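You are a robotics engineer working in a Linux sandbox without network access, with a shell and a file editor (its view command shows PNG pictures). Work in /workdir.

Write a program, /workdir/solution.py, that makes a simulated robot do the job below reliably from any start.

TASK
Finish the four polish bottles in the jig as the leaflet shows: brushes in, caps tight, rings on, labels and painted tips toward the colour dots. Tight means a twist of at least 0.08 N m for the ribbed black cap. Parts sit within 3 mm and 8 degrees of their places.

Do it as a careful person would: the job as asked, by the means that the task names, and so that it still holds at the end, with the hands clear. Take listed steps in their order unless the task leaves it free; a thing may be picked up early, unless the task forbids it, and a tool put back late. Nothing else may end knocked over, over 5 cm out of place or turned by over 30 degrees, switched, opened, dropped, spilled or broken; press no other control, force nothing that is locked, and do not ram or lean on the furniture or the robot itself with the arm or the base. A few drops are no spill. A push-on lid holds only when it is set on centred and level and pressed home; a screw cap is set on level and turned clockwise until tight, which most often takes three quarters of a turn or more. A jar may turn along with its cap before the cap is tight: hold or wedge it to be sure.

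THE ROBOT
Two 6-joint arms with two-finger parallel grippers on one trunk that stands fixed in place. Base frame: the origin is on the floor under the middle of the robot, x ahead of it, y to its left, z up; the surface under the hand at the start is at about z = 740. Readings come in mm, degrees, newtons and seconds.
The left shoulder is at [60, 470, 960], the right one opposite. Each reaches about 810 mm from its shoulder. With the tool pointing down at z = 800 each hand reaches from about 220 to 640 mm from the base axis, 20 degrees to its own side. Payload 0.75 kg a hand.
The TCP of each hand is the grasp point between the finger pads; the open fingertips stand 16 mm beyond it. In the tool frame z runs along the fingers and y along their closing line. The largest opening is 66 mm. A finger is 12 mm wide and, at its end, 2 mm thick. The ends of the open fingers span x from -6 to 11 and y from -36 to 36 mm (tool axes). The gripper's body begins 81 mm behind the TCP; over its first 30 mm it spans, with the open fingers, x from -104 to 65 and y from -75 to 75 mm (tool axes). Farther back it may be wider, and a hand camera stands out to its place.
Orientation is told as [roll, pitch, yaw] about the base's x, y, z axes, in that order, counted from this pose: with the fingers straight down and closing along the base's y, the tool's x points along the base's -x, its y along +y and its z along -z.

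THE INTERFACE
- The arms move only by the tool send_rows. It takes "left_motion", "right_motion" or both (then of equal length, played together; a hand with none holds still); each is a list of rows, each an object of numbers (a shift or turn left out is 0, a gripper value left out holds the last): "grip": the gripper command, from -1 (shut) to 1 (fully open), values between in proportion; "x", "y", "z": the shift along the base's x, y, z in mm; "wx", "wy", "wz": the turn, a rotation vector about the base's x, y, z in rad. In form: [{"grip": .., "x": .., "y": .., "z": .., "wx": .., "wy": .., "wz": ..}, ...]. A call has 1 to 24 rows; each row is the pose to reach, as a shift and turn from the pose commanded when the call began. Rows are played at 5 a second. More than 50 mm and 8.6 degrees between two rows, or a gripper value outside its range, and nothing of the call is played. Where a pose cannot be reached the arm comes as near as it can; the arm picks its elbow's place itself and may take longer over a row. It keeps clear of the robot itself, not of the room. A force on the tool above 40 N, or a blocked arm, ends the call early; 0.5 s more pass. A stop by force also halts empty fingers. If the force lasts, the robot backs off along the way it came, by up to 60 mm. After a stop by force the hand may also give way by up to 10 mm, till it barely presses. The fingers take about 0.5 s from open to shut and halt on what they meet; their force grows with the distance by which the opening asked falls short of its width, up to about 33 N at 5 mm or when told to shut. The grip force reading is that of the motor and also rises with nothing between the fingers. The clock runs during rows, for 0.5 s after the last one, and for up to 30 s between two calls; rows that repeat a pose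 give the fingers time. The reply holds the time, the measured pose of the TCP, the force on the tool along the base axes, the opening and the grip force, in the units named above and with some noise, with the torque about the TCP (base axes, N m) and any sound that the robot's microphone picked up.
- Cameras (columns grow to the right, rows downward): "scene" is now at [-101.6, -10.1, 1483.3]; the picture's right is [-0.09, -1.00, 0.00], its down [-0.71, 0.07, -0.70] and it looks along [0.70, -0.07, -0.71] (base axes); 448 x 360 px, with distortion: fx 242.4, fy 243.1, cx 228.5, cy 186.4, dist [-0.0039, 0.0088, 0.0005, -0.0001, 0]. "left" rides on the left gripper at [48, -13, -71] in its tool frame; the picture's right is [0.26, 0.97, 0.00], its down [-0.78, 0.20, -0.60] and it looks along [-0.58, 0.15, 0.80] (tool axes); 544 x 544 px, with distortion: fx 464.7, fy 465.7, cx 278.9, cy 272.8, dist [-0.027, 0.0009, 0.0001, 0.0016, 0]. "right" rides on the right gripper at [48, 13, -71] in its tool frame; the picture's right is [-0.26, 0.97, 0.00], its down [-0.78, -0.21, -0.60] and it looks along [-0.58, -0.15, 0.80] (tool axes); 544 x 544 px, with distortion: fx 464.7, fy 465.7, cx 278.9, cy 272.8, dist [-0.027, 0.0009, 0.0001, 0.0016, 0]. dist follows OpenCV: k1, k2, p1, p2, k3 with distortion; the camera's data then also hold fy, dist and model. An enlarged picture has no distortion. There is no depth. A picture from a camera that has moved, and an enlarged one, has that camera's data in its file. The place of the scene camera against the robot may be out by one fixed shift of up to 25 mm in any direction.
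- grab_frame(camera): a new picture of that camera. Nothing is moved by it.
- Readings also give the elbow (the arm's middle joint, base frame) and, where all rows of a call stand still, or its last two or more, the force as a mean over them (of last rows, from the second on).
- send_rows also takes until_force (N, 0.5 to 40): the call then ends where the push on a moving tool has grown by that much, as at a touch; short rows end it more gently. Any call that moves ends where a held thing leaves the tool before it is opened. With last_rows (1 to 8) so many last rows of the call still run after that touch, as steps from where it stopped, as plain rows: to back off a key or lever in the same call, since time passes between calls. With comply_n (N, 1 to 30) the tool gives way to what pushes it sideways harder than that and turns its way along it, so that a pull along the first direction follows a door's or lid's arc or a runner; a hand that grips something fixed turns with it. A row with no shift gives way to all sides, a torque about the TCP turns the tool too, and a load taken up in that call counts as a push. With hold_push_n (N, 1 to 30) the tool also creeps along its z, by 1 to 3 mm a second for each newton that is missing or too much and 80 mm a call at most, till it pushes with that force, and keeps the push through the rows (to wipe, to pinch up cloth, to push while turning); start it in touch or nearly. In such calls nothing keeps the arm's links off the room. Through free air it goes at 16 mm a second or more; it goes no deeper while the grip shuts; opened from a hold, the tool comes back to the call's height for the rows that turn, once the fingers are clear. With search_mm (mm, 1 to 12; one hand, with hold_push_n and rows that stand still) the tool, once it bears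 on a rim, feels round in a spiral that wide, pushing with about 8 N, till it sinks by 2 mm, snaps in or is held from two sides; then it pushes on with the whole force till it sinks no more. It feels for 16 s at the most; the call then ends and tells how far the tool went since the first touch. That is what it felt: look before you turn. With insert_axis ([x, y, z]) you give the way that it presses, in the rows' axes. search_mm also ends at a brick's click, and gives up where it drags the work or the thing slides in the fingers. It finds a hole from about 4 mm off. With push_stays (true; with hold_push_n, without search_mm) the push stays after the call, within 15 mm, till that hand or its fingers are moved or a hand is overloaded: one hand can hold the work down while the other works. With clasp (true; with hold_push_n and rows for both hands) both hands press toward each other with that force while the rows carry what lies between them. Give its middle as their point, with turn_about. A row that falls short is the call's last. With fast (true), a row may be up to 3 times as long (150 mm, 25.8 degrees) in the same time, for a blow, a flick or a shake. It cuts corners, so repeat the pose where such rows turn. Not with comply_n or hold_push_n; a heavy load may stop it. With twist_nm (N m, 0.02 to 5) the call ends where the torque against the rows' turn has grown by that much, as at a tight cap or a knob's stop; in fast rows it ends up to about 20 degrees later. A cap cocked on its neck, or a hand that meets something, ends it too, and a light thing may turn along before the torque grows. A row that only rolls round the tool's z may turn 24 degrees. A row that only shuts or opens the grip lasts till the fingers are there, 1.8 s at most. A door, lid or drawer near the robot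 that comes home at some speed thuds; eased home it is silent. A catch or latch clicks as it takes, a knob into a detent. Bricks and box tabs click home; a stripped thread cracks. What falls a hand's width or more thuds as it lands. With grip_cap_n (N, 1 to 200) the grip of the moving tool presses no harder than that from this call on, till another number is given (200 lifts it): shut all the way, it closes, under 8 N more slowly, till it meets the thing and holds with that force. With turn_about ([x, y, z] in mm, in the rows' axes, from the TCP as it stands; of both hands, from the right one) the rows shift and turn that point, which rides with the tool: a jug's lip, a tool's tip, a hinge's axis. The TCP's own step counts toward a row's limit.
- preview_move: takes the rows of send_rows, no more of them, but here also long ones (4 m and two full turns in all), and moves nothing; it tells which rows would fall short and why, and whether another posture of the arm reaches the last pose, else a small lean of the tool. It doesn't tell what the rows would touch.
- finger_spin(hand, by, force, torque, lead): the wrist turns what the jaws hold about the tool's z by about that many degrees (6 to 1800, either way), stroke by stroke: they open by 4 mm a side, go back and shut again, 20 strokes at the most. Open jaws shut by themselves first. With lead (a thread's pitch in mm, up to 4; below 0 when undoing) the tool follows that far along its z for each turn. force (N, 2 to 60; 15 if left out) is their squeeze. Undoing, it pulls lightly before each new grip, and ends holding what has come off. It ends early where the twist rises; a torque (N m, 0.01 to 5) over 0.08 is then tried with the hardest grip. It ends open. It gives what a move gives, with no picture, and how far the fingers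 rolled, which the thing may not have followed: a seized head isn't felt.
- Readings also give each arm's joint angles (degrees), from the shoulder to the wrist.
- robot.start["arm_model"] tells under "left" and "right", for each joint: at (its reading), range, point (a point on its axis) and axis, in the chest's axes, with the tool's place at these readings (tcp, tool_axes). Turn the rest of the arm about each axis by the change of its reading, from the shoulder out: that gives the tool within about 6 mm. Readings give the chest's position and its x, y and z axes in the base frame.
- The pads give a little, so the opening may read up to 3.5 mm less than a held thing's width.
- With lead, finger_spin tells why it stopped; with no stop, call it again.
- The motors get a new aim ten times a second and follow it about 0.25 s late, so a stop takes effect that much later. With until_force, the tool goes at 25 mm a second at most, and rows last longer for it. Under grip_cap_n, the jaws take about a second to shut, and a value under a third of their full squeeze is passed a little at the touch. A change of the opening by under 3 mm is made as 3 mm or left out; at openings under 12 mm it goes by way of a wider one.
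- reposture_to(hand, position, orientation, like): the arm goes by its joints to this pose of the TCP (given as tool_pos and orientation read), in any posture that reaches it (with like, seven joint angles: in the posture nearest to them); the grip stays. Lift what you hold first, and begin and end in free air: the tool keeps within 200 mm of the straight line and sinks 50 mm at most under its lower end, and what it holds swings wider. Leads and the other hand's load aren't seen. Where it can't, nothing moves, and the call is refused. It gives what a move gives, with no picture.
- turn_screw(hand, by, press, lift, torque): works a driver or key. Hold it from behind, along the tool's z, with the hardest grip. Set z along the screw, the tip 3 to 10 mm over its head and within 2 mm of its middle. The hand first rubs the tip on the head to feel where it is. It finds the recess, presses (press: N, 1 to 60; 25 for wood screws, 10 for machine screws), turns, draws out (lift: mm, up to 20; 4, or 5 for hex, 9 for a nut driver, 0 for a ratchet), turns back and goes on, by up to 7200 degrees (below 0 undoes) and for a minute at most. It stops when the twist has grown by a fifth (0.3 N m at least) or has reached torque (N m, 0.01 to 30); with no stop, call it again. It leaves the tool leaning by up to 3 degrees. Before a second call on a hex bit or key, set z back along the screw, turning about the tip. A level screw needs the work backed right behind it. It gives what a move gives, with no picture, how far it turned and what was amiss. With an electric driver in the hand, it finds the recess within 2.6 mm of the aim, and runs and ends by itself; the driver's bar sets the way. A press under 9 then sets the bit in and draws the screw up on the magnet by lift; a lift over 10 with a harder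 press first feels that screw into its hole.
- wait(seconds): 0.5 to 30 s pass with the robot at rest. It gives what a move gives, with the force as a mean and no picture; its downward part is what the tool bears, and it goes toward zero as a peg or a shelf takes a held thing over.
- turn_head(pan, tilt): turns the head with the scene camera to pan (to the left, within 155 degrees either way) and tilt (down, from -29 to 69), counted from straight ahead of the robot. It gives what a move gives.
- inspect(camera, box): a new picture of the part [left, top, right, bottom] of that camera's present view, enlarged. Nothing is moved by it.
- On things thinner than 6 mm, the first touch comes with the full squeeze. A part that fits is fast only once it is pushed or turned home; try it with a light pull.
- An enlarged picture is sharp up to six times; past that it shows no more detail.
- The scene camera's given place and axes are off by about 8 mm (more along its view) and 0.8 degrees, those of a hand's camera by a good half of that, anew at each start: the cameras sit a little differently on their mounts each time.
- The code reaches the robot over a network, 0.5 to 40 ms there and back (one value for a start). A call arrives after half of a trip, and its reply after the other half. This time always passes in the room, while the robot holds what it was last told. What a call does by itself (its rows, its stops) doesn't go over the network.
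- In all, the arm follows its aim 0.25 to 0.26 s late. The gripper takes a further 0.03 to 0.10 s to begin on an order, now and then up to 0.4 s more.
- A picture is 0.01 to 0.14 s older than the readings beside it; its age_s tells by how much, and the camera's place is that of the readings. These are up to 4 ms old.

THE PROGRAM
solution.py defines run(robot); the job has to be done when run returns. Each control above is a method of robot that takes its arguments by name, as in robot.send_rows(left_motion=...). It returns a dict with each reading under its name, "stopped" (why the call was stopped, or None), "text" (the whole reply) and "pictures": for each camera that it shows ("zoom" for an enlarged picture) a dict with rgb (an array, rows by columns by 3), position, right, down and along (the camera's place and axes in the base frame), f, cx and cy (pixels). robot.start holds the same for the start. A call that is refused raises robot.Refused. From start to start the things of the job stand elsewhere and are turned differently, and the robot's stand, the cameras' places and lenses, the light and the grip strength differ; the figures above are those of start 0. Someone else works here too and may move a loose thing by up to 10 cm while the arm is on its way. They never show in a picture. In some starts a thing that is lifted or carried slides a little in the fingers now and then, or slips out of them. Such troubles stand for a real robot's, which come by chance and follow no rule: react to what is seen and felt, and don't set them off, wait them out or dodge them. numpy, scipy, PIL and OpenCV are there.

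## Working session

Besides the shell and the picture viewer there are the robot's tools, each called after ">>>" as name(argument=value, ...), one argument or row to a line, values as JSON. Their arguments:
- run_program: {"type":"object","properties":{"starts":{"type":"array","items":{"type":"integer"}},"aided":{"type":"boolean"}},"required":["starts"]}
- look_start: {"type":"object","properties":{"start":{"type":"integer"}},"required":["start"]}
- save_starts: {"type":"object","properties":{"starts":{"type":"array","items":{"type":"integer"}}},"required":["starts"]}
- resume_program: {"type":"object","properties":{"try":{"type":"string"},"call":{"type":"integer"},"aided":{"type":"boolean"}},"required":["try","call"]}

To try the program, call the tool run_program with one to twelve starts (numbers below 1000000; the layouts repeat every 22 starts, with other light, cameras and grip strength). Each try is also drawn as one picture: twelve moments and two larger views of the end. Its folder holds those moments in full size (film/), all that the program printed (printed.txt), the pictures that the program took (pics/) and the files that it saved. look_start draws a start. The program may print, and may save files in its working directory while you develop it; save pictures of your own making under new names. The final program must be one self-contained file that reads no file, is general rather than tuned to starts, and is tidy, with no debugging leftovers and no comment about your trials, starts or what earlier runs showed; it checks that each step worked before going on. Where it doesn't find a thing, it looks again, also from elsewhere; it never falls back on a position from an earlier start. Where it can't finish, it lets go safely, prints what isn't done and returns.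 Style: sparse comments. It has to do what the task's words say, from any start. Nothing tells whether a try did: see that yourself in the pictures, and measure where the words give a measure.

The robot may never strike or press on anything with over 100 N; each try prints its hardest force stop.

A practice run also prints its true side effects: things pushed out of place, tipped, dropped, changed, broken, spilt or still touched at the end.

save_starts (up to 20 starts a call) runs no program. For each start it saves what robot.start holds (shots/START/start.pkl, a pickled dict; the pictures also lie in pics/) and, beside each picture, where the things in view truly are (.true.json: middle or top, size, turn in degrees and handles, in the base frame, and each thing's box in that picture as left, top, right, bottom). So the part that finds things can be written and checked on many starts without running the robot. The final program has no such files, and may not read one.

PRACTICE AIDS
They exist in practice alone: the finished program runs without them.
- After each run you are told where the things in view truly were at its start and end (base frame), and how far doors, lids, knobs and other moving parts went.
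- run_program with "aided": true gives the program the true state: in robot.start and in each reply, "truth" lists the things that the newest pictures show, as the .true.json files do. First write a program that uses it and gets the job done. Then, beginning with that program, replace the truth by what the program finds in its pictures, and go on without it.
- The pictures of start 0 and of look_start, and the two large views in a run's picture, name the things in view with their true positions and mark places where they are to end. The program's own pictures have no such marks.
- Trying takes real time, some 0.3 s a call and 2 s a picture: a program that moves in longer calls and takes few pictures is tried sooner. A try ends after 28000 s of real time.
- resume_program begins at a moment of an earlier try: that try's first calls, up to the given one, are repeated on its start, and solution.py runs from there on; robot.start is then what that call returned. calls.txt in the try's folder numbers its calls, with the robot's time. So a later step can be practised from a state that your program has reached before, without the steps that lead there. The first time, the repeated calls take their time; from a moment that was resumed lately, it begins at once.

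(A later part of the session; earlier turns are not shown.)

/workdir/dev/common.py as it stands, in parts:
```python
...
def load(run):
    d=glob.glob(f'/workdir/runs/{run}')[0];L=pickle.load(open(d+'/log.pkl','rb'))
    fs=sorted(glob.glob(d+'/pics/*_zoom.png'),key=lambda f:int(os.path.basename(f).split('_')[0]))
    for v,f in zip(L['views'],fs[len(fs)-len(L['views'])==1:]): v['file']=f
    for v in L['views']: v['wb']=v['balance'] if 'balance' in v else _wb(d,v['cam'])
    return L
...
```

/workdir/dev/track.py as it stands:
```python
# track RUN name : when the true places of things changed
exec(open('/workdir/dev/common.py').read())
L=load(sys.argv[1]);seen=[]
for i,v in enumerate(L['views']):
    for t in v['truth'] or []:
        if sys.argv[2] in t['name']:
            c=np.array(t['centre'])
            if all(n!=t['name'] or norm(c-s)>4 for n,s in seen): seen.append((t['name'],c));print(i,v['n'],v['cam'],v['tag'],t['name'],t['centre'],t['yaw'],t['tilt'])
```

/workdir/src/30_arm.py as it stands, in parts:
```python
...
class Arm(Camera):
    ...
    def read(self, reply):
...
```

>>> run_program(
  starts=[10,16,17,19,20,21],
  aided=true,
)

```text
start 10: the program ran to its end; ended at 2477 s after 1686 calls; force stops 0; side effects: none; picture: runs/038_start10/film.png
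truly, at the start (base frame, mm): capping jig middle [537.0, -16.0, 752.0], turned 148.0 degrees; square pink bottle middle [639.0, 297.0, 772.0], turned -146.0 degrees; bottle brush middle [472.0, -207.0, 778.0], turned -89.0 degrees; pink swatch ring middle [515.0, 402.0, 747.0], turned -175.0 degrees; square teal bottle middle [454.0, 199.0, 754.0], turned -127.0 degrees; bottle brush middle [538.0, -206.0, 778.0], turned -89.0 degrees; teal swatch ring middle [716.0, 375.0, 751.0], turned 164.0 degrees; square purple bottle middle [704.0, 254.0, 772.0], turned -42.0 degrees; bottle brush middle [604.0, -205.0, 778.0], turned -89.0 degrees; purple swatch ring middle [542.0, 337.0, 753.0], turned 170.0 degrees; square orange bottle middle [477.0, 344.0, 772.0], turned -84.0 degrees; bottle brush middle [670.0, -204.0, 778.0], turned -89.0 degrees; orange swatch ring middle [534.0, 235.0, 754.0], turned 143.0 degrees; ribbed black cap middle [459.0, -288.0, 758.0], turned -102.0 degrees; ribbed black cap middle [539.0, -278.0, 766.0], turned -89.0 degrees; ribbed black cap middle [605.0, -277.0, 766.0], turned -89.0 degrees
truly, at the end (base frame, mm): capping jig middle [323.0, -16.0, 752.0], turned 94.0 degrees; square pink bottle middle [327.0, -124.0, 773.0], turned 94.0 degrees; pink swatch ring middle [338.0, -124.0, 790.0], turned 94.0 degrees; square teal bottle middle [322.0, -52.0, 773.0], turned 94.0 degrees; teal swatch ring middle [333.0, -52.0, 790.0], turned 93.0 degrees; square purple bottle middle [318.0, 19.0, 773.0], turned 94.0 degrees; purple swatch ring middle [329.0, 20.0, 790.0], turned 94.0 degrees; square orange bottle middle [312.0, 92.0, 773.0], turned 94.0 degrees; orange swatch ring middle [322.0, 89.0, 790.0], turned 68.0 degrees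; ribbed black cap middle [327.0, -124.0, 803.0], turned 26.0 degrees; ribbed black cap middle [322.0, -52.0, 803.0], turned -52.0 degrees; ribbed black cap middle [312.0, 92.0, 803.0], turned -69.0 degrees; ribbed black cap middle [318.0, 19.0, 803.0], turned -56.0 degrees; black powder jar middle [446.0, -490.0, 761.0], turned -90.0 degrees; purple powder jar middle [446.0, -555.0, 761.0], turned -90.0 degrees; yellow powder jar middle [511.0, -490.0, 761.0], turned -90.0 degrees
Not done (the ring is not where it was seen): ring of the orange place.

start 16: the program ran to its end; ended at 1917 s after 1240 calls; force stops 0; side effects: none; picture: runs/038_start16/film.png
truly, at the start (base frame, mm): capping jig middle [547.0, -53.0, 752.0], turned -168.0 degrees; square pink bottle middle [606.0, 262.0, 772.0], turned -65.0 degrees; pink swatch ring middle [542.0, 348.0, 753.0], turned -90.0 degrees; square teal bottle middle [496.0, 250.0, 772.0], turned -130.0 degrees; teal swatch ring middle [723.0, 341.0, 748.0], turned 55.0 degrees; square purple bottle middle [675.0, 272.0, 772.0], turned -90.0 degrees; bottle brush middle [609.0, -209.0, 778.0], turned -90.0 degrees; purple swatch ring middle [476.0, 348.0, 753.0], turned -90.0 degrees; square orange bottle middle [543.0, 272.0, 772.0], turned -90.0 degrees; bottle brush middle [675.0, -209.0, 778.0], turned -90.0 degrees; orange swatch ring middle [628.0, 363.0, 753.0], turned -39.0 degrees; ribbed black cap middle [418.0, -286.0, 750.0], turned 171.0 degrees; ribbed black cap middle [523.0, -376.0, 750.0], turned 90.0 degrees; ribbed black cap middle [469.0, -368.0, 750.0], turned 73.0 degrees; ribbed black cap middle [675.0, -281.0, 766.0], turned -90.0 degrees; brush board middle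 [576.0, -245.0, 765.0], turned -90.0 degrees
truly, at the end (base frame, mm): capping jig middle [318.0, -6.0, 752.0], turned -103.0 degrees; square pink bottle middle [346.0, 99.0, 773.0], turned -103.0 degrees; pink swatch ring middle [336.0, 102.0, 790.0], turned -103.0 degrees; square teal bottle middle [330.0, 28.0, 773.0], turned -103.0 degrees; teal swatch ring middle [320.0, 29.0, 790.0], turned -103.0 degrees; square purple bottle middle [313.0, -42.0, 773.0], turned -103.0 degrees; purple swatch ring middle [303.0, -40.0, 790.0], turned -104.0 degrees; square orange bottle middle [296.0, -112.0, 773.0], turned -103.0 degrees; orange swatch ring middle [285.0, -110.0, 790.0], turned -104.0 degrees; ribbed black cap middle [346.0, 99.0, 803.0], turned 42.0 degrees; ribbed black cap middle [313.0, -42.0, 803.0], turned -103.0 degrees; ribbed black cap middle [330.0, 28.0, 803.0], turned 42.0 degrees; ribbed black cap middle [296.0, -112.0, 803.0], turned 174.0 degrees; black powder jar middle [446.0, -490.0, 761.0], turned -90.0 degrees; purple powder jar middle [446.0, -555.0, 761.0], turned -90.0 degrees; yellow powder jar middle [511.0, -490.0, 761.0], turned -90.0 degrees
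All four bottles are finished.

start 17: the program ran to its end; ended at 2110 s after 1355 calls; force stops 0; side effects: none; picture: runs/038_start17/film.png
truly, at the start (base frame, mm): capping jig middle [567.0, 20.0, 752.0], turned 147.0 degrees; square pink bottle middle [670.0, 274.0, 772.0], turned -5.0 degrees; bottle brush middle [477.0, -209.0, 778.0], turned -90.0 degrees; pink swatch ring middle [590.0, 391.0, 751.0], turned -93.0 degrees; square teal bottle middle [610.0, 263.0, 772.0], turned -131.0 degrees; bottle brush middle [543.0, -209.0, 778.0], turned -90.0 degrees; teal swatch ring middle [707.0, 363.0, 756.0], turned -80.0 degrees; square purple bottle middle [561.0, 199.0, 754.0], turned -174.0 degrees; bottle brush middle [609.0, -209.0, 778.0], turned -90.0 degrees; purple swatch ring middle [525.0, 323.0, 753.0], turned 109.0 degrees; square orange bottle middle [502.0, 241.0, 772.0], turned -173.0 degrees; bottle brush middle [675.0, -209.0, 778.0], turned -90.0 degrees; orange swatch ring middle [608.0, 348.0, 753.0], turned -90.0 degrees; ribbed black cap middle [458.0, -292.0, 758.0], turned 135.0 degrees; ribbed black cap middle [508.0, -178.0, 758.0], turned -66.0 degrees; ribbed black cap middle [609.0, -281.0, 766.0], turned -90.0 degrees
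truly, at the end (base frame, mm): capping jig middle [317.0, 3.0, 752.0], turned 95.0 degrees; square pink bottle middle [323.0, -105.0, 773.0], turned 95.0 degrees; pink swatch ring middle [334.0, -103.0, 790.0], turned 96.0 degrees; square teal bottle middle [317.0, -33.0, 773.0], turned 95.0 degrees; teal swatch ring middle [328.0, -32.0, 790.0], turned 95.0 degrees; square purple bottle middle [311.0, 39.0, 773.0], turned 95.0 degrees; purple swatch ring middle [321.0, 41.0, 790.0], turned 95.0 degrees; square orange bottle middle [305.0, 111.0, 773.0], turned 95.0 degrees; orange swatch ring middle [315.0, 111.0, 790.0], turned 95.0 degrees; ribbed black cap middle [323.0, -105.0, 803.0], turned -85.0 degrees; ribbed black cap middle [317.0, -33.0, 803.0], turned 1.0 degrees; ribbed black cap middle [311.0, 39.0, 803.0], turned -39.0 degrees; ribbed black cap middle [305.0, 111.0, 803.0], turned -19.0 degrees; black powder jar middle [446.0, -490.0, 761.0], turned -90.0 degrees; purple powder jar middle [446.0, -555.0, 761.0], turned -90.0 degrees; yellow powder jar middle [511.0, -490.0, 761.0], turned -90.0 degrees
All four bottles are finished.

start 19: the program ran to its end; ended at 2246 s after 1484 calls; force stops 0; side effects: none; picture: runs/038_start19/film.png
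truly, at the start (base frame, mm): capping jig middle [541.0, 1.0, 752.0], turned 71.0 degrees; square pink bottle middle [598.0, 199.0, 754.0], turned 97.0 degrees; pink swatch ring middle [545.0, 367.0, 753.0], turned -152.0 degrees; square teal bottle middle [626.0, 445.0, 754.0], turned -11.0 degrees; bottle brush middle [543.0, -209.0, 778.0], turned -90.0 degrees; teal swatch ring middle [674.0, 348.0, 753.0], turned -90.0 degrees; square purple bottle middle [675.0, 272.0, 772.0], turned -90.0 degrees; bottle brush middle [609.0, -209.0, 778.0], turned -90.0 degrees; purple swatch ring middle [476.0, 348.0, 753.0], turned -90.0 degrees; square orange bottle middle [543.0, 272.0, 772.0], turned -90.0 degrees; bottle brush middle [675.0, -209.0, 778.0], turned -90.0 degrees; orange swatch ring middle [604.0, 331.0, 753.0], turned -180.0 degrees; ribbed black cap middle [499.0, -306.0, 758.0], turned 36.0 degrees; ribbed black cap middle [477.0, -176.0, 758.0], turned 16.0 degrees; ribbed black cap middle [550.0, -265.0, 758.0], turned 60.0 degrees; ribbed black cap middle [426.0, -366.0, 750.0], turned 63.0 degrees
truly, at the end (base frame, mm): capping jig middle [351.0, -20.0, 752.0], turned 65.0 degrees; square pink bottle middle [302.0, -116.0, 773.0], turned 65.0 degrees; pink swatch ring middle [312.0, -120.0, 790.0], turned 65.0 degrees; square teal bottle middle [333.0, -51.0, 773.0], turned 65.0 degrees; teal swatch ring middle [342.0, -54.0, 790.0], turned 65.0 degrees; square purple bottle middle [364.0, 14.0, 773.0], turned 65.0 degrees; purple swatch ring middle [374.0, 9.0, 790.0], turned 64.0 degrees; square orange bottle middle [395.0, 79.0, 773.0], turned 65.0 degrees; orange swatch ring middle [405.0, 76.0, 790.0], turned 65.0 degrees; ribbed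 black cap middle [302.0, -116.0, 803.0], turned -23.0 degrees; ribbed black cap middle [333.0, -51.0, 803.0], turned -10.0 degrees; ribbed black cap middle [395.0, 79.0, 803.0], turned -75.0 degrees; ribbed black cap middle [364.0, 14.0, 803.0], turned -143.0 degrees; black powder jar middle [446.0, -490.0, 761.0], turned -90.0 degrees; purple powder jar middle [446.0, -555.0, 761.0], turned -90.0 degrees; yellow powder jar middle [511.0, -490.0, 761.0], turned -90.0 degrees
All four bottles are finished.

start 20: the program ran to its end; ended at 2937 s after 1909 calls; force stops 1, the hardest at 40 N; side effects: none; picture: runs/038_start20/film.png
truly, at the start (base frame, mm): capping jig middle [544.0, 99.0, 752.0], turned -39.0 degrees; square pink bottle middle [669.0, 300.0, 772.0], turned -144.0 degrees; pink swatch ring middle [539.0, 378.0, 753.0], turned -101.0 degrees; square teal bottle middle [477.0, 272.0, 772.0], turned -90.0 degrees; teal swatch ring middle [656.0, 371.0, 753.0], turned 4.0 degrees; square purple bottle middle [731.0, 253.0, 765.0], turned 91.0 degrees; bottle brush middle [609.0, -209.0, 778.0], turned -90.0 degrees; purple swatch ring middle [478.0, 327.0, 753.0], turned 175.0 degrees; square orange bottle middle [543.0, 272.0, 772.0], turned -90.0 degrees; bottle brush middle [675.0, -209.0, 778.0], turned -90.0 degrees; orange swatch ring middle [608.0, 374.0, 753.0], turned -6.0 degrees; ribbed black cap middle [453.0, -243.0, 758.0], turned 22.0 degrees; ribbed black cap middle [561.0, -366.0, 750.0], turned 142.0 degrees; ribbed black cap middle [483.0, -179.0, 758.0], turned -67.0 degrees; ribbed black cap middle [526.0, -262.0, 758.0], turned 148.0 degrees; bottle board middle [576.0, 310.0, 744.0], turned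 -90.0 degrees
truly, at the end (base frame, mm): capping jig middle [381.0, 201.0, 752.0], turned -37.0 degrees; square pink bottle middle [297.0, 269.0, 773.0], turned -37.0 degrees; pink swatch ring middle [563.0, 380.0, 753.0], turned -102.0 degrees; square teal bottle middle [341.0, 214.0, 789.0], turned -33.0 degrees; teal swatch ring middle [339.0, 203.0, 806.0], turned -10.0 degrees; square purple bottle middle [412.0, 183.0, 773.0], turned -37.0 degrees; purple swatch ring middle [405.0, 174.0, 790.0], turned -33.0 degrees; square orange bottle middle [469.0, 139.0, 773.0], turned -37.0 degrees; orange swatch ring middle [464.0, 131.0, 790.0], turned -37.0 degrees; ribbed black cap middle [412.0, 183.0, 803.0], turned -141.0 degrees; ribbed black cap middle [561.0, -366.0, 750.0], turned 142.0 degrees; ribbed black cap middle [469.0, 139.0, 803.0], turned -128.0 degrees; ribbed black cap middle [341.0, 214.0, 819.0], turned -130.0 degrees; black powder jar middle [446.0, -490.0, 761.0], turned -90.0 degrees; purple powder jar middle [446.0, -555.0, 761.0], turned -90.0 degrees; yellow powder jar middle [511.0, -490.0, 761.0], turned -90.0 degrees
Not done (the left arm was stopped: stopped in row 7 (left hand): the arm was blocked (upper arm on something outside); the commanded pose is now the measured one): brush of the pink place, cap of the pink place, ring of the pink place, ring of the teal place.

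start 21: the program ran to its end; ended at 1931 s after 1294 calls; force stops 0; side effects: none; picture: runs/038_start21/film.png
truly, at the start (base frame, mm): capping jig middle [578.0, 59.0, 752.0], turned 82.0 degrees; square pink bottle middle [574.0, 284.0, 772.0], turned -4.0 degrees; pink swatch ring middle [542.0, 348.0, 753.0], turned -90.0 degrees; square teal bottle middle [477.0, 272.0, 772.0], turned -90.0 degrees; teal swatch ring middle [692.0, 364.0, 753.0], turned 14.0 degrees; square purple bottle middle [633.0, 257.0, 772.0], turned 114.0 degrees; bottle brush middle [609.0, -209.0, 778.0], turned -90.0 degrees; purple swatch ring middle [476.0, 348.0, 753.0], turned -90.0 degrees; square orange bottle middle [525.0, 242.0, 772.0], turned -164.0 degrees; bottle brush middle [675.0, -209.0, 778.0], turned -90.0 degrees; orange swatch ring middle [643.0, 352.0, 753.0], turned -178.0 degrees; ribbed black cap middle [515.0, -338.0, 750.0], turned -46.0 degrees; ribbed black cap middle [419.0, -209.0, 750.0], turned -176.0 degrees; ribbed black cap middle [412.0, -263.0, 750.0], turned -156.0 degrees; ribbed black cap middle [551.0, -157.0, 750.0], turned 80.0 degrees; bottle board middle [576.0, 310.0, 744.0], turned -90.0 degrees
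truly, at the end (base frame, mm): capping jig middle [308.0, -3.0, 752.0], turned 93.0 degrees; square pink bottle middle [311.0, -110.0, 773.0], turned 93.0 degrees; pink swatch ring middle [322.0, -109.0, 790.0], turned 93.0 degrees; square teal bottle middle [306.0, -38.0, 773.0], turned 93.0 degrees; teal swatch ring middle [317.0, -38.0, 790.0], turned 93.0 degrees; square purple bottle middle [303.0, 34.0, 773.0], turned 93.0 degrees; purple swatch ring middle [314.0, 34.0, 790.0], turned 93.0 degrees; square orange bottle middle [299.0, 106.0, 773.0], turned 93.0 degrees; orange swatch ring middle [310.0, 107.0, 790.0], turned 93.0 degrees; ribbed black cap middle [303.0, 34.0, 803.0], turned 161.0 degrees; ribbed black cap middle [306.0, -38.0, 803.0], turned 78.0 degrees; ribbed black cap middle [311.0, -110.0, 803.0], turned 100.0 degrees; ribbed black cap middle [299.0, 106.0, 803.0], turned -11.0 degrees; black powder jar middle [446.0, -490.0, 761.0], turned -90.0 degrees; purple powder jar middle [446.0, -555.0, 761.0], turned -90.0 degrees; yellow powder jar middle [511.0, -490.0, 761.0], turned -90.0 degrees
All four bottles are finished.
```

```bash
cd /workdir && N=40 ./sm 038
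```

```text
## 038_start10 picks 19 pulls 4 rocks 4/11 twists 0.34/107 0.39/107 0.31/107 0.30/107  heights 38.7 31.3 38.7 31.0 38.1 32.1 38.4 32.2 
[171 324s v44] sight_load 0.87 n117 [ 9.9 0.1 4. -1.1 16.7 -0.6] SLID 
[1149 1728s v113] sight_load 0.71 n72 [-1.3 0.5 1.2 1.7 10.8 -3.7] SLID 
[1288 1946s v128] TROUBLE advance ['ring', 3] the ring does not sit right
[1340 2027s v142] TROUBLE g [] the ring is not where it was seen
[1340 2027s v142] TROUBLE advance ['ring', 3] the ring does not show in its place
[1369 2067s v161] survey missing [('ring', 'orange', 1)]
[1369 2067s v161] TROUBLE advance ['ring', 3] the ring does not show in its place
[1396 2099s v180] survey missing [('ring', 'orange', 1)]
[1424 2124s v201] TROUBLE advance ['ring', 3] the ring is not where it was seen
[1476 2205s v231] TROUBLE advance ['ring', 3] the ring is not where it was seen
[1553 2311s v276] search missing [('ring', 'orange', 1)]
[1686 2477s v367] END real 1345 cpu 113
## 038_start16 picks 17 pulls 4 rocks 6/13 twists 0.26/106 0.28/107 0.21/106 0.33/107  heights 38.3 31.6 37.6 31.6 38.3 31.2 38.5 31.3 
[116 215s v35] == secure [] real 100
[1104 1704s v110] sight_load 0.83 n93 [ 1.2 0. 1.6 -5.3 0.5 5.2] SLID 
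[1240 1917s v122] END real 1056 cpu 60
## 038_start17 picks 21 pulls 4 rocks 2/9 twists 0.25/107 0.21/107 0.20/107 0.28/107  heights 38.4 31.4 38.6 30.8 38.0 31.6 39.3 31.8 
[961 1470s v103] TROUBLE advance ['cap', 3] the cap has moved
[985 1529s v109] sight_load 0.74 n56 [ 2.7 0.3 -0.4 0.4 7.3 -0. ] SLID 
[1014 1582s v111] TROUBLE advance ['cap', 3] the cap does not go in
[1240 1929s v126] sight_load 0.87 n43 [ 1.1 0.2 -3.4 -0. 9.4 0.2] SLID 
[1355 2110s v139] END real 1138 cpu 68
## 038_start19 picks 25 pulls 5 rocks 3/14 twists 0.34/107 0.23/107 0.29/106 0.27/115  heights 39.0 31.8 38.2 31.5 38.1 32.4 37.5 30.9 
[531 915s v91] TROUBLE advance ['cap', 0] the cap has moved
[957 1484s v120] TROUBLE advance ['cap', 2] the cap does not show in its place
[1116 1690s v128] TROUBLE advance ['cap', 2] the cap is not where it was seen
[1484 2246s v163] END real 1213 cpu 75
## 038_start20 picks 17 pulls 7 rocks 3/13 twists 0.24/106 0.28/107 0.29/107  heights 37.6 31.5 37.7 31.6 37.9 32.1 
[98 189s v44] TROUBLE secure [] the cap is not where it was seen
[98 189s v44] == secure [] real 93
[173 326s v59] TROUBLE advance ['bottle', 2] the bottle is not where it was seen
[190 336s v74] survey missing [('cap', 'black', 1)]
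[194 348s v76] TROUBLE advance ['bottle', 2] the bottle is not where it was seen
[240 406s v95] survey missing [('cap', 'black', 1)]
[288 478s v131] survey missing [('bottle', 'purple', 1), ('cap', 'black', 1)]
[300 498s v137] search missing [('cap', 'black', 1)]
[393 662s v164] TROUBLE advance ['bottle', 2] the bottle does not go in
[424 712s v169] TROUBLE advance ['bottle', 2] the bottle does not go in
[519 860s v185] TROUBLE advance ['brush', 0] no way to grasp the brush
[526 873s v189] TROUBLE advance ['brush', 0] no way to grasp the brush
[551 922s v196] sight_load 0.90 n102 [-0.6 -0. 0.3 0.1 -1.5 0.4] scene
[607 1028s v206] sight_load 0.92 n93 [-1.8 0. 1.3 0.3 -0.2 0.3] scene
[657 1127s v213] sight_load 0.94 n81 [ 1. -0.1 -4. 0.9 -1. 0.9] SLID scene
[676 1159s v216] sight_load 0.94 n83 [-0.5 -0. -0.5 0.6 -1.4 0.7] scene
[783 1370s v260] TROUBLE advance ['cap', 1] the cap is not where it was seen
[961 1618s v271] TROUBLE advance ['cap', 2] the cap is not where it was seen
[1149 1882s v289] sight_load 0.77 n47 [ 0.3 0.1 -0.4 3.9 -1.3 -6.6] SLID 
[1319 2124s v298] sight_load 0.74 n74 [-5. -1.2 0.7 -0.9 2.8 0.4] SLID 
[1396 2217s v317] survey missing [('ring', 'teal', 1)]
[1396 2217s v317] TROUBLE advance ['ring', 1] the ring does not show in its place
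[1405 2232s v322] TROUBLE advance ['ring', 1] the ring does not sit right
[1413 2246s v326] TROUBLE advance ['ring', 2] the ring is not where it was seen
[1517 2402s v343] TROUBLE advance ['ring', 1] the ring has slipped out
[1530 2421s v351] TROUBLE advance ['ring', 1] the ring is not where it was seen
[1548 2435s v366] survey missing [('ring', 'teal', 1)]
[1556 2451s v370] TROUBLE advance ['ring', 1] the ring is not where it was seen
[1742 2730s v478] search missing [('ring', 'teal', 1)]
[1846 2876s v540] TROUBLE advance ['ring', 1] the left arm was stopped: stopped in row 10 (left hand): the arm was blocked (upper arm on something out
[1876 2905s v561] TROUBLE advance ['ring', 1] the left arm was stopped: stopped in row 7 (left hand): the arm was blocked (upper arm on something outs
[1906 2933s v582] TROUBLE advance ['ring', 1] the left arm was stopped: stopped in row 7 (left hand): the arm was blocked (upper arm on something outs
[1909 2937s v584] END real 1566 cpu 180
## 038_start21 picks 18 pulls 2 rocks 6/16 twists 0.32/107 0.29/107 0.29/107 0.33/108  heights 38.5 31.5 38.2 31.0 37.5 31.8 38.5 31.9 
[206 384s v45] sight_load 0.83 n111 [-1.3 0. 3.9 0.2 0.3 -0.2] SLID 
[1209 1797s v114] TROUBLE advance ['ring', 2] the ring has moved
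[1217 1810s v118] TROUBLE advance ['ring', 2] the ring is not where it was seen
[1294 1930s v134] END real 1084 cpu 63
```

```bash
cd /workdir && cat ln; ./ln 038_start10 1240 1480 | cut -c1-220
```

```text
#!/bin/bash
# ln RUN from to : log lines between call numbers
awk -F'[[ ]' -v a=$2 -v b=$3 '$2>=a && $2<=b' /workdir/runs/$1/log.txt | tr -s ' ' | grep -v "== recover\|== advance" | cut -c1-${W:-175} | head -${N:-60}
[1242 1870s v120] lower short 0.3 miss [-2.2 0.2 -0.3 0.2 0.3 0.1] F [0.8, 0.9, 11.2]
[1248 1878s v121] confirm OK pur-ring 2 [([329.0, 20.0, 790.0], 94.0, 0)] jig [([323.0, -16.0, 752.0], 94.0, 0)]
[1252 1888s v123] locate ora-ring (528.5,228.2,751.8) yaw 142 tilt 24.2 views 2 oriented True [([534.0, 235.0, 754.0], 143.0, 25)]
[1252 1888s v123] plan ora-ring left final True cost 1.7 w 28.0 open 44 tilt 24/0 to (313.2,93.3,790.0) yaw 94 tilt 0.0
[1264 1914s v124] pick ora-ring (528.1,228.8,751.5) yaw 143 tilt 24.4 opening 26.9 held [0.42 0. 0.63]
[1266 1917s v125] sight_load 0.60 n104 [ 0.6 -0.1 -2.2 1.2 -1.8 -0.1] 
[1278 1930s v125] lower short 0.9 miss [-0.5 0.1 -0.9 0. 0. -0.3] F [-3.1, 3.9, 11.6]
[1288 1946s v128] TROUBLE advance ['ring', 3] the ring does not sit right
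[1292 1955s v130] sight_jig scene FAILED
[1293 1955s v131] find_jig (322.9,-14.9,765.0) yaw 94 tilt 0.0 remote 5 [([323.0, -16.0, 752.0], 94.0, 0)]
[1293 1955s v131] plan ora-ring left final True cost 0.4 w 28.0 open 44 tilt 3/0 to (312.9,92.7,790.0) yaw 94 tilt 0.0
[1302 1971s v132] pick ora-ring (312.4,94.1,790.6) yaw 74 tilt 2.6 opening 27.2 held [-0.33 0. 0.83]
[1304 1973s v133] sight_load 0.84 n99 [-1.2 -0.2 0.4 3.9 0.7 2.7] 
[1320 1991s v133] lower short 1.1 miss [-1.8 1.5 -1.1 0.4 0.3 0. ] F [0.0, 1.1, 11.2]
[1334 2014s v139] find_boards (575.8,310.3,748.0) yaw -0 tilt 0.0 | (566.9,-237.8,748.0) yaw 0 tilt 0.0 racked 0
[1335 2014s v140] survey missing []
[1340 2027s v142] TROUBLE g [] the ring is not where it was seen
[1340 2027s v142] == g [] real 1119
[1340 2027s v142] TROUBLE advance ['ring', 3] the ring does not show in its place
[1345 2038s v144] sight_jig scene FAILED
[1346 2038s v145] find_jig (322.9,-14.9,765.0) yaw 94 tilt 0.0 remote 5 [([323.0, -16.0, 752.0], 94.0, 0)]
[1358 2062s v151] find_boards (575.8,310.3,748.0) yaw -0 tilt 0.0 | (566.9,-237.8,748.0) yaw 0 tilt 0.0 racked 0
[1369 2067s v161] survey missing [('ring', 'orange', 1)]
[1369 2067s v161] TROUBLE advance ['ring', 3] the ring does not show in its place
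[1372 2070s v163] sight_jig scene FAILED
[1373 2070s v164] find_jig (322.9,-14.9,765.0) yaw 94 tilt 0.0 remote 5 [([323.0, -16.0, 752.0], 94.0, 0)]
[1385 2094s v170] find_boards (575.8,310.3,748.0) yaw -0 tilt 0.0 | (566.9,-237.8,748.0) yaw 0 tilt 0.0 racked 0
[1396 2099s v180] survey missing [('ring', 'orange', 1)]
[1396 2099s v180] TROUBLE advance ['ring', 3] the ring does not show in its place
[1399 2102s v182] sight_jig scene FAILED
[1400 2102s v183] find_jig (322.9,-14.9,765.0) yaw 94 tilt 0.0 remote 5 [([323.0, -16.0, 752.0], 94.0, 0)]
[1403 2102s v186] find_boards (575.8,310.3,748.0) yaw -0 tilt 0.0 | (566.9,-237.8,748.0) yaw 0 tilt 0.0 racked 0
[1414 2107s v196] survey missing [('ring', 'orange', 1)]
[1420 2116s v199] search missing []
[1424 2124s v201] TROUBLE advance ['ring', 3] the ring is not where it was seen
[1427 2129s v203] sight_jig scene FAILED
[1428 2129s v204] find_jig (322.8,-14.9,765.0) yaw 94 tilt 0.0 remote 5 [([323.0, -16.0, 752.0], 94.0, 0)]
[1431 2129s v207] find_boards (575.8,310.3,748.0) yaw -0 tilt 0.0 | (566.9,-237.8,748.0) yaw 0 tilt 0.0 racked 0
[1442 2135s v217] survey missing [('ring', 'orange', 1)]
[1471 2192s v229] search missing []
[1476 2205s v231] TROUBLE advance ['ring', 3] the ring is not where it was seen
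[1479 2209s v233] sight_jig scene FAILED
[1480 2209s v234] find_jig (322.8,-14.9,765.0) yaw 94 tilt 0.0 remote 5 [([323.0, -16.0, 752.0], 94.0, 0)]
```

```bash
cd /workdir && ./ln 038_start20 0 720 | cut -c1-200
```

```text
[4 6s v2] find_jig (559.0,97.7,765.0) yaw -39 tilt 0.0 remote 301 [([544.0, 99.0, 752.0], -39.0, 0)]
[9 18s v4] sight_jig left 0.95 n327 res [ 4.98 5.07 3.23 -0.31 -1.31 -0.58]
[11 21s v5] sight_jig left 0.90 n328 res [ 3.42 4.13 2.43 -0.19 -0.66 -0.61]
[27 53s v13] find_boards (599.4,309.2,748.0) yaw -1 tilt 0.0 | (594.7,-254.7,748.0) yaw -1 tilt 0.0 racked 4
[29 53s v15] survey missing []
[29 53s v15] == prepare [] real 37
[43 85s v16] stopped: stopped in row 4 (left hand): the force on the tool passed its limit at 40 N (the readings are from after the stop); the commanded pose is now the measur
[49 91s v18] find_jig (397.1,199.5,765.0) yaw -38 tilt 0.0 remote 136 [([381.0, 201.0, 752.0], -37.0, 0)]
[49 91s v18] pull left slot 1 to [360.2 220.11]
[51 96s v19] sight_jig left FAILED
[54 100s v21] find_jig (397.3,199.5,765.0) yaw -38 tilt 0.0 remote 136 [([381.0, 201.0, 752.0], -37.0, 0)]
[54 100s v21] pull left slot 2 to [375.57 -13.47]
[56 105s v22] sight_jig left FAILED
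[59 108s v24] find_jig (397.3,199.4,765.0) yaw -38 tilt 0.0 remote 135 [([381.0, 201.0, 752.0], -37.0, 0)]
[59 108s v24] pull left slot 2 to [375.78 -13.44]
[61 113s v25] sight_jig left FAILED
[64 117s v27] find_jig (397.3,199.4,765.0) yaw -38 tilt 0.0 remote 135 [([381.0, 201.0, 752.0], -37.0, 0)]
[64 117s v27] pull left slot 2 to [375.76 -13.51]
[66 122s v28] sight_jig left FAILED
[69 126s v30] find_jig (397.3,199.4,765.0) yaw -38 tilt 0.0 remote 135 [([381.0, 201.0, 752.0], -37.0, 0)]
[69 126s v30] pull left slot 2 to [375.81 -13.5 ]
[71 130s v31] sight_jig left FAILED
[74 134s v33] find_jig (397.3,199.4,765.0) yaw -38 tilt 0.0 remote 135 [([381.0, 201.0, 752.0], -37.0, 0)]
[74 134s v33] pull left slot 2 to [375.82 -13.5 ]
[76 139s v34] sight_jig left FAILED
[79 142s v36] find_jig (397.3,199.4,765.0) yaw -38 tilt 0.0 remote 135 [([381.0, 201.0, 752.0], -37.0, 0)]
[79 142s v36] pull left slot 2 to [375.85 -13.5 ]
[86 157s v39] sight_jig left 0.93 n334 res [-6.33 -2.33 -2.09 -0.15 -0.27 0.59]
[93 173s v42] == bring_jig [] real 86
[98 189s v44] TROUBLE secure [] the cap is not where it was seen
[98 189s v44] == secure [] real 93
[102 197s v46] find_jig (384.9,200.5,765.0) yaw -37 tilt 0.0 remote 136 [([381.0, 201.0, 752.0], -37.0, 0)]
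[106 207s v48] locate pin-bottle (671.4,297.0,773.8) yaw -144 tilt 1.0 views 2 oriented True [([669.0, 300.0, 772.0], -144.0, 0)]
[106 207s v48] plan pin-bottle left final True cost 2.1 w 28.0 open 44 tilt 28/27 to (300.6,268.0,773.0) yaw -37 tilt 0.0
[114 221s v49] pick pin-bottle (671.7,300.6,774.5) yaw -144 tilt 0.8 opening 27.5 held [-0.16 -0. 0.21]
[116 225s v50] sight_load 0.92 n111 [-1.2 -1.2 0.7 -0.4 -0.1 -0.7] 
[127 240s v50] lower short 2.2 miss [ 0.3 -0.8 -2.2 -0.3 -0.1 -0. ] F [-5.2, 4.2, 14.3]
[133 250s v51] confirm OK pin-bottle 0 [([297.0, 269.0, 773.0], -37.0, 0)] jig [([381.0, 201.0, 752.0], -37.0, 0)]
[140 266s v54] locate tea-bottle (478.8,270.2,771.8) yaw -90 tilt 0.4 views 3 oriented True [([477.0, 272.0, 772.0], -90.0, 0)]
[140 266s v54] plan tea-bottle left final True cost 0.3 w 28.0 open 44 tilt 0/0 to (358.4,225.7,773.0) yaw -37 tilt 0.0
[152 292s v55] pick tea-bottle (478.1,270.0,772.0) yaw -90 tilt 0.7 opening 27.5 held [-0.71 0. -0.12]
[154 296s v56] sight_load 0.65 n111 [-0.1 -1.1 -0.2 -0.2 0.3 0. ] 
[163 306s v56] lower short 0.9 miss [-0.9 -0.5 -0.9 -0. 0.1 -0.2] F [-5.3, 3.5, 18.4]
[169 315s v57] confirm OK tea-bottle 1 [([354.0, 225.0, 773.0], -37.0, 0)] jig [([381.0, 201.0, 752.0], -37.0, 0)]
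[173 326s v59] TROUBLE advance ['bottle', 2] the bottle is not where it was seen
[177 336s v61] find_jig (384.8,200.5,765.0) yaw -37 tilt 0.0 remote 136 [([381.0, 201.0, 752.0], -37.0, 0)]
[184 336s v68] find_boards (586.3,312.5,748.0) yaw 0 tilt 0.0 | (587.7,-249.3,748.0) yaw -0 tilt 0.0 racked 4
[190 336s v74] survey missing [('cap', 'black', 1)]
[194 348s v76] TROUBLE advance ['bottle', 2] the bottle is not where it was seen
[197 354s v78] find_jig (384.7,200.5,765.0) yaw -37 tilt 0.0 remote 136 [([381.0, 201.0, 752.0], -37.0, 0)]
[201 363s v80] locate ora-bottle (544.1,269.4,772.9) yaw -91 tilt 0.5 views 2 oriented True [([543.0, 272.0, 772.0], -90.0, 0)]
[201 363s v80] plan ora-bottle left final True cost 0.3 w 28.0 open 44 tilt 1/0 to (472.7,137.8,773.0) yaw -37 tilt 0.0
[210 378s v81] pick ora-bottle (544.6,270.1,772.4) yaw -90 tilt 0.8 opening 27.5 held [-0.55 0. 0.05]
[212 381s v82] sight_load 0.59 n108 [-2.2 -1.2 -3. -0.7 -0.3 -0.6] 
[221 393s v82] lower short 3.8 miss [-0.8 -0.5 -3.8 -0.2 -0.1 -0.1] F [-0.4, -0.1, 12.3]
[227 402s v83] confirm OK ora-bottle 3 [([470.0, 139.0, 773.0], -37.0, 0)] jig [([381.0, 201.0, 752.0], -37.0, 0)]
[231 406s v86] find_boards (584.4,308.8,748.0) yaw -0 tilt 0.0 | (587.7,-249.3,748.0) yaw -0 tilt 0.0 racked 4
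[240 406s v95] survey missing [('cap', 'black', 1)]
[247 429s v98] TROUBLE advance ['bottle', 2] the bottle is not where it was seen
[250 435s v100] find_jig (384.8,200.5,765.0) yaw -37 tilt 0.0 remote 136 [([381.0, 201.0, 752.0], -37.0, 0)]
```

```bash
cd /workdir && cat vw; ./vw 038_start20 15,17,18,21 2 0.9
```

```text
#!/usr/bin/env python3
# vw RUN i,j,k [columns] [scale]
import sys
exec(open('/workdir/dev/common.py').read())
L=load(sys.argv[1]+'*');ids=[j for p in sys.argv[2].split(',') for j in (range(int(p.split('-')[0]),int(p.split('-')[-1])+1))]
sc=float(sys.argv[4]) if len(sys.argv)>4 else .7
show([replay(L,i,sc) for i in ids],int(sys.argv[3]) if len(sys.argv)>3 else 3)
```

View /workdir/m1.png

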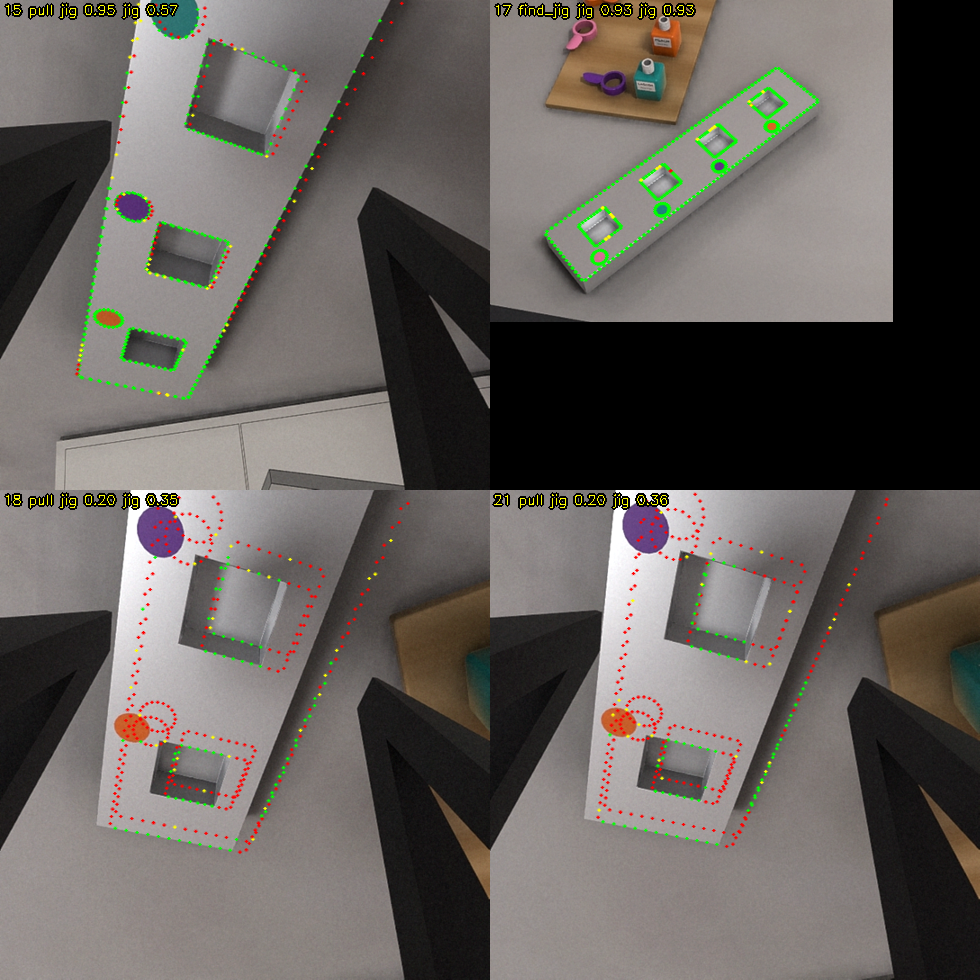

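```bash
cd /workdir && cat > /tmp/mv.py <<'E'
import sys
exec(open('/workdir/dev/common.py').read())
L=load(sys.argv[1]+'*')
for n,k,r in L['moves']:
    if int(sys.argv[2])<=n<=int(sys.argv[3]):
        a='left' if 'left_motion' in k else 'right'
        m=k[a+'_motion']
        print(n,a,'d',np.round([m[c] for c in 'xyz'],1),'g%.1f'%m['grip'],'pos',r[a+'_tool_pos'],r[a+'_orientation'],'F',r[a+'_contact_force'],'M',r[a+'_moment'],'op',r[a+'_opening'],(r.get('stopped') or '')[:50])
E
cp /tmp/mv.py dev/mv.py; python3 dev/mv.py 038_start20 30 47
```

```text
30 left d [ 242.6 -339.2  -80.9] g1.0 pos [524.4, 122.1, 821.1] [3.8, -3.3, -36.9] F [-13.0, 10.6, 1.1] M [-0.12, -0.05, -0.04] op 66.0 
32 left d [0. 0. 0.] g-1.0 pos [524.4, 122.0, 821.1] [3.8, -3.3, -36.8] F [-12.2, 10.1, 1.4] M [-0.07, -0.04, -0.09] op 0.0 
33 left d [ -1.8  -6.  -37.7] g-1.0 pos [524.9, 115.2, 788.6] [3.9, -5.1, -38.3] F [2.7, -2.6, 3.0] M [0.04, 0.15, 0.1] op 0.0 
34 left d [  2.5   3.2 -10.9] g-1.0 pos [524.0, 114.5, 776.2] [3.8, -4.7, -38.0] F [1.0, -0.8, 3.9] M [0.01, 0.11, 0.02] op 0.0 
35 left d [  3.   -4.1 -12.9] g-1.0 pos [523.3, 114.9, 764.0] [3.7, -4.2, -38.0] F [-18.1, 14.3, 11.3] M [-0.18, -0.16, -0.02] op 0.0 
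36 left d [-21.   12.4  -3.9] g-1.0 pos [515.0, 121.1, 763.8] [3.5, -1.5, -38.5] F [13.0, -10.0, 4.8] M [-0.14, -0.11, 0.1] op 0.0 
37 left d [-35.2  20.8  -3.6] g-1.0 pos [484.9, 140.5, 763.8] [3.8, 1.2, -38.7] F [18.2, -11.9, 4.4] M [-0.1, 0.09, -0.11] op 0.0 
38 left d [-28.2  16.9  -3.3] g-1.0 pos [461.6, 155.0, 764.0] [3.8, 0.6, -39.1] F [17.5, -12.3, 2.8] M [0.02, 0.18, -0.02] op 0.0 
39 left d [-28.2  17.3  -3.6] g-1.0 pos [436.3, 170.2, 763.7] [3.6, 1.3, -39.5] F [18.6, -13.1, 5.4] M [-0.01, 0.15, -0.04] op 0.0 
40 left d [-26.   17.1  -3.4] g-1.0 pos [413.5, 184.6, 764.1] [3.3, 0.8, -40.2] F [18.5, -13.3, 9.3] M [0.06, 0.3, 0.05] op 0.0 
41 left d [-26.4  17.4  -3.9] g-1.0 pos [391.3, 198.3, 764.0] [3.2, 1.2, -40.8] F [19.2, -13.0, 13.8] M [0.14, 0.22, 0.17] op 0.0 
42 left d [-27.   18.5  -3.8] g-1.0 pos [368.1, 212.7, 764.0] [3.0, 0.7, -41.7] F [21.8, -15.9, 19.2] M [0.12, 0.44, 0.26] op 0.0 
43 left d [-26.9  18.8  -4. ] g-1.0 pos [352.7, 223.7, 764.7] [2.6, -0.1, -41.9] F [-5.6, 4.4, 2.1] M [-0.03, -0.06, 0.0] op 0.0 stopped in row 4 (left hand): the force on the too
44 left d [ 6.8 -4.2  0. ] g-1.0 pos [360.2, 217.9, 764.8] [2.8, -0.3, -41.9] F [-4.9, 3.8, 2.5] M [-0.12, -0.06, 0.05] op 0.0 
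45 left d [ 3.3 -0.6 65.5] g-1.0 pos [361.1, 218.3, 821.6] [3.2, 0.1, -41.7] F [0.0, 1.1, -5.8] M [-0.07, -0.1, 0.07] op 0.0 
46 left d [-0. -0.  0.] g1.0 pos [361.6, 218.0, 822.7] [3.2, -0.1, -41.7] F [0.8, -0.4, -4.2] M [0.09, 0.08, -0.03] op 66.0 
47 left d [-80.4 246.4  80.9] g1.0 pos [288.1, 458.4, 914.1] [3.6, 1.7, -11.7] F [6.4, -2.0, 0.1] M [-0.01, -0.06, 0.02] op 66.0 
```

```bash
cd /workdir && ./vw 038_start10 124-127,131-135 3 0.6
```

```text
(no output)
```

View /workdir/m1.png

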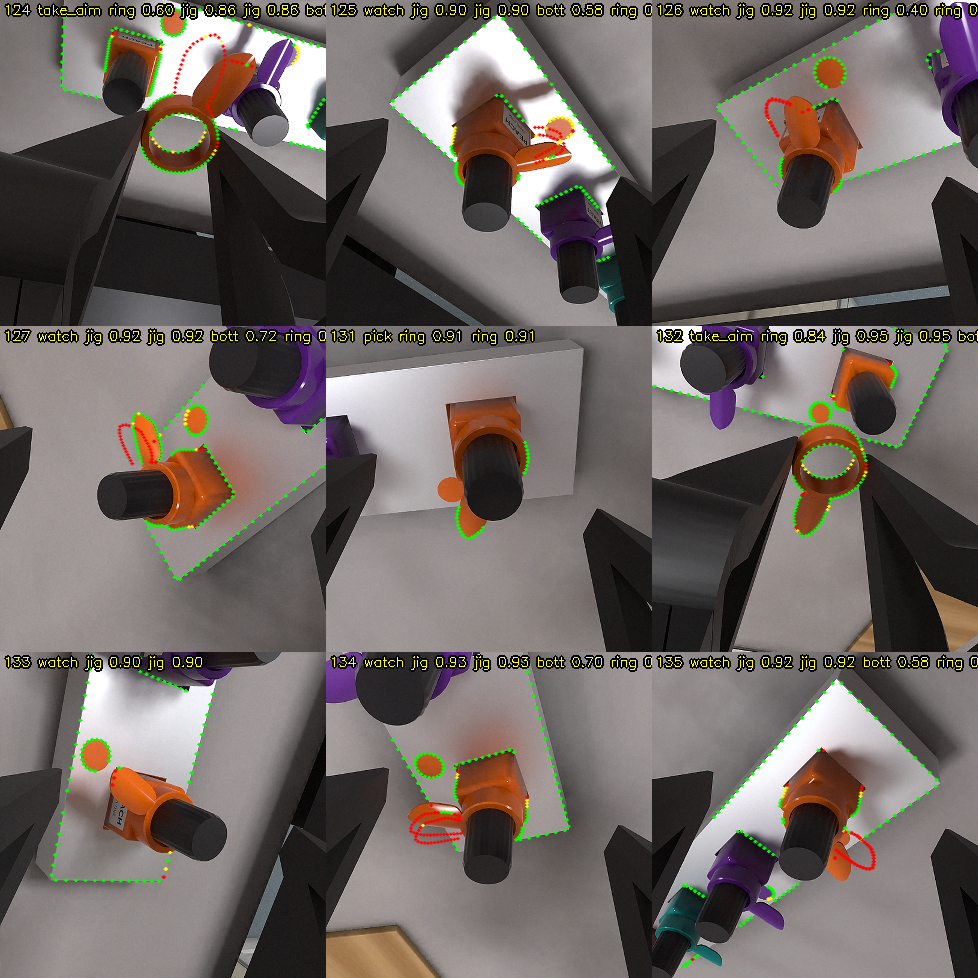

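```bash
cd /workdir && python3 dev/mv.py 038_start10 1297 1324 | cut -c1-190; python3 dev/track.py 038_start10 "orange swatch" | tail -12; ./vw 038_start20 2-7 3 0.6
```

```text
1297 left d [ 6.2  4.8 -8.7] g0.3 pos [314.4, 92.8, 836.5] [1.4, 0.2, -11.9] F [2.0, -0.9, 3.0] M [0.05, 0.1, 0.06] op 44.0 
1298 left d [-1.2 -0.3 -7.6] g0.3 pos [312.9, 95.2, 829.5] [1.5, 0.1, -12.5] F [0.8, -3.1, 1.9] M [0.07, 0.13, 0.13] op 44.0 
1299 left d [ 0.2 -1.6 -0.3] g0.3 pos [313.2, 92.4, 827.4] [1.3, 0.2, -12.5] F [0.6, -1.4, 3.0] M [0.06, 0.09, 0.13] op 44.0 
1300 left d [  0.9   1.1 -24.4] g0.3 pos [314.1, 95.2, 803.9] [2.1, 0.3, -12.0] F [-1.0, 1.7, 3.2] M [0.07, 0.14, -0.06] op 44.0 
1301 left d [ 0.  0. -0.] g-1.0 pos [314.8, 94.3, 803.8] [1.8, -0.1, -12.1] F [1.9, -2.8, 4.6] M [0.16, 0.15, 0.05] op 27.2 
1302 left d [ 3.1 -4.8 67.4] g-1.0 pos [315.0, 94.3, 855.7] [2.2, 0.0, -12.1] F [-1.1, -0.1, -5.5] M [-0.09, -0.1, 0.1] op 27.2 
1303 left d [ 12.  -11.4 -12.6] g-1.0 pos [330.2, 77.4, 858.5] [-0.8, 1.2, 7.6] F [2.0, -1.7, 2.8] M [0.03, 0.13, -0.08] op 27.2 
1305 left d [-18.2  13.1   6.6] g-1.0 pos [312.7, 93.6, 854.9] [3.3, 0.6, 10.3] F [6.2, -8.6, -1.8] M [-0.07, 0.04, -0.08] op 27.2 
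1306 left d [  4.7   3.3 -20.9] g-1.0 pos [315.6, 94.5, 845.7] [3.3, 0.6, 10.6] F [-1.3, 1.5, 2.2] M [-0.09, -0.06, -0.06] op 26.9 
1307 left d [-0.7 -0.6 -0.5] g-1.0 pos [316.9, 95.3, 846.4] [3.2, 0.2, 10.7] F [1.0, -1.8, 3.7] M [0.07, 0.1, -0.07] op 26.9 
1308 left d [-1.5 -1.1 -0.9] g-1.0 pos [313.6, 92.1, 843.9] [3.1, 0.3, 10.8] F [0.2, -1.8, 2.9] M [0.05, 0.1, -0.05] op 26.9 
1309 left d [0.5 0.9 0.6] g-1.0 pos [313.9, 93.0, 843.0] [3.3, 0.4, 10.9] F [0.0, -0.7, 2.4] M [0.14, 0.02, 0.04] op 26.9 
1310 left d [ 0.3  0.3 -4. ] g-1.0 pos [314.7, 93.2, 840.1] [3.3, 0.4, 11.0] F [0.0, -2.9, 3.0] M [0.12, -0.01, 0.08] op 26.9 
1311 left d [-0.1  0.2 -6. ] g-1.0 pos [315.3, 94.1, 835.5] [3.2, 0.4, 11.0] F [0.9, -2.3, 3.1] M [0.12, 0.05, 0.01] op 26.9 
1312 left d [-0.4 -0.3 -5.5] g-1.0 pos [315.4, 94.1, 830.7] [3.2, 0.4, 11.0] F [0.9, -2.2, 3.3] M [0.13, -0.01, 0.07] op 26.9 
1313 left d [ 0.  -0.  -4.8] g-1.0 pos [314.8, 94.5, 825.5] [3.2, 0.5, 10.6] F [-0.1, -1.7, 2.8] M [0.12, 0.01, 0.07] op 26.9 
1314 left d [-0.1 -0.5 -5.2] g-1.0 pos [314.9, 94.5, 819.9] [3.3, 0.6, 10.6] F [-0.1, -0.1, 3.1] M [0.13, 0.01, 0.02] op 26.9 
1315 left d [-0.1 -0.5 -5.6] g-1.0 pos [315.7, 94.3, 814.6] [3.3, 0.4, 10.5] F [0.9, -0.2, 3.2] M [0.09, 0.1, 0.01] op 26.9 
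1316 left d [-0.5 -0.3 -5.3] g-1.0 pos [315.4, 94.5, 808.2] [3.5, 0.5, 10.6] F [-0.1, 0.3, 2.9] M [0.05, 0.11, -0.06] op 26.9 
1317 left d [-0.4 -0.4 -2.6] g-1.0 pos [315.9, 94.0, 806.1] [3.3, 0.4, 10.6] F [0.8, 0.3, 2.4] M [0.07, 0.12, -0.04] op 26.9 
1318 left d [-0.6 -0.2 -2.5] g-1.0 pos [315.5, 93.6, 804.6] [3.3, 0.4, 10.7] F [1.1, -0.1, 4.4] M [0.11, 0.1, -0.07] op 26.9 
1319 left d [-0.  -0.  -2.5] g-1.0 pos [315.8, 93.2, 804.4] [3.1, 0.3, 10.7] F [-1.5, 2.0, 8.3] M [0.08, 0.09, -0.05] op 26.9 
1320 left d [ 0.  -0.  -2.5] g-1.0 pos [316.4, 92.3, 804.1] [2.9, 0.2, 10.7] F [0.0, 1.1, 11.2] M [0.08, 0.06, -0.07] op 26.9 
1321 left d [ 0.  -0.  10.7] g-1.0 pos [314.7, 94.0, 804.5] [3.6, 0.4, 10.7] F [-1.7, 2.0, 0.6] M [-0.14, -0.13, -0.09] op 26.9 
1322 left d [ 0.  0. -0.] g0.2 pos [313.8, 95.7, 804.6] [4.1, 0.5, 10.7] F [-1.7, 4.2, 0.0] M [-0.17, -0.05, -0.01] op 39.8 
1323 left d [ 4.4 -1.2 57. ] g0.2 pos [314.1, 95.3, 851.1] [4.2, 0.7, 10.4] F [-0.1, 0.0, -3.7] M [-0.04, -0.11, 0.06] op 39.8 
1324 left d [-0. -0.  0.] g1.0 pos [314.3, 95.1, 851.6] [4.2, 0.6, 10.4] F [-0.4, -0.5, -4.0] M [-0.05, -0.02, 0.07] op 65.8 
0 3 scene overlook orange swatch ring [534.0, 235.0, 754.0] 143.0 25
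124 1266 left take_aim orange swatch ring [327.0, 65.0, 848.0] 73.0 3
125 1284 left watch orange swatch ring [322.0, 89.0, 790.0] 73.0 0
132 1304 left take_aim orange swatch ring [339.0, 75.0, 845.0] 91.0 4
```

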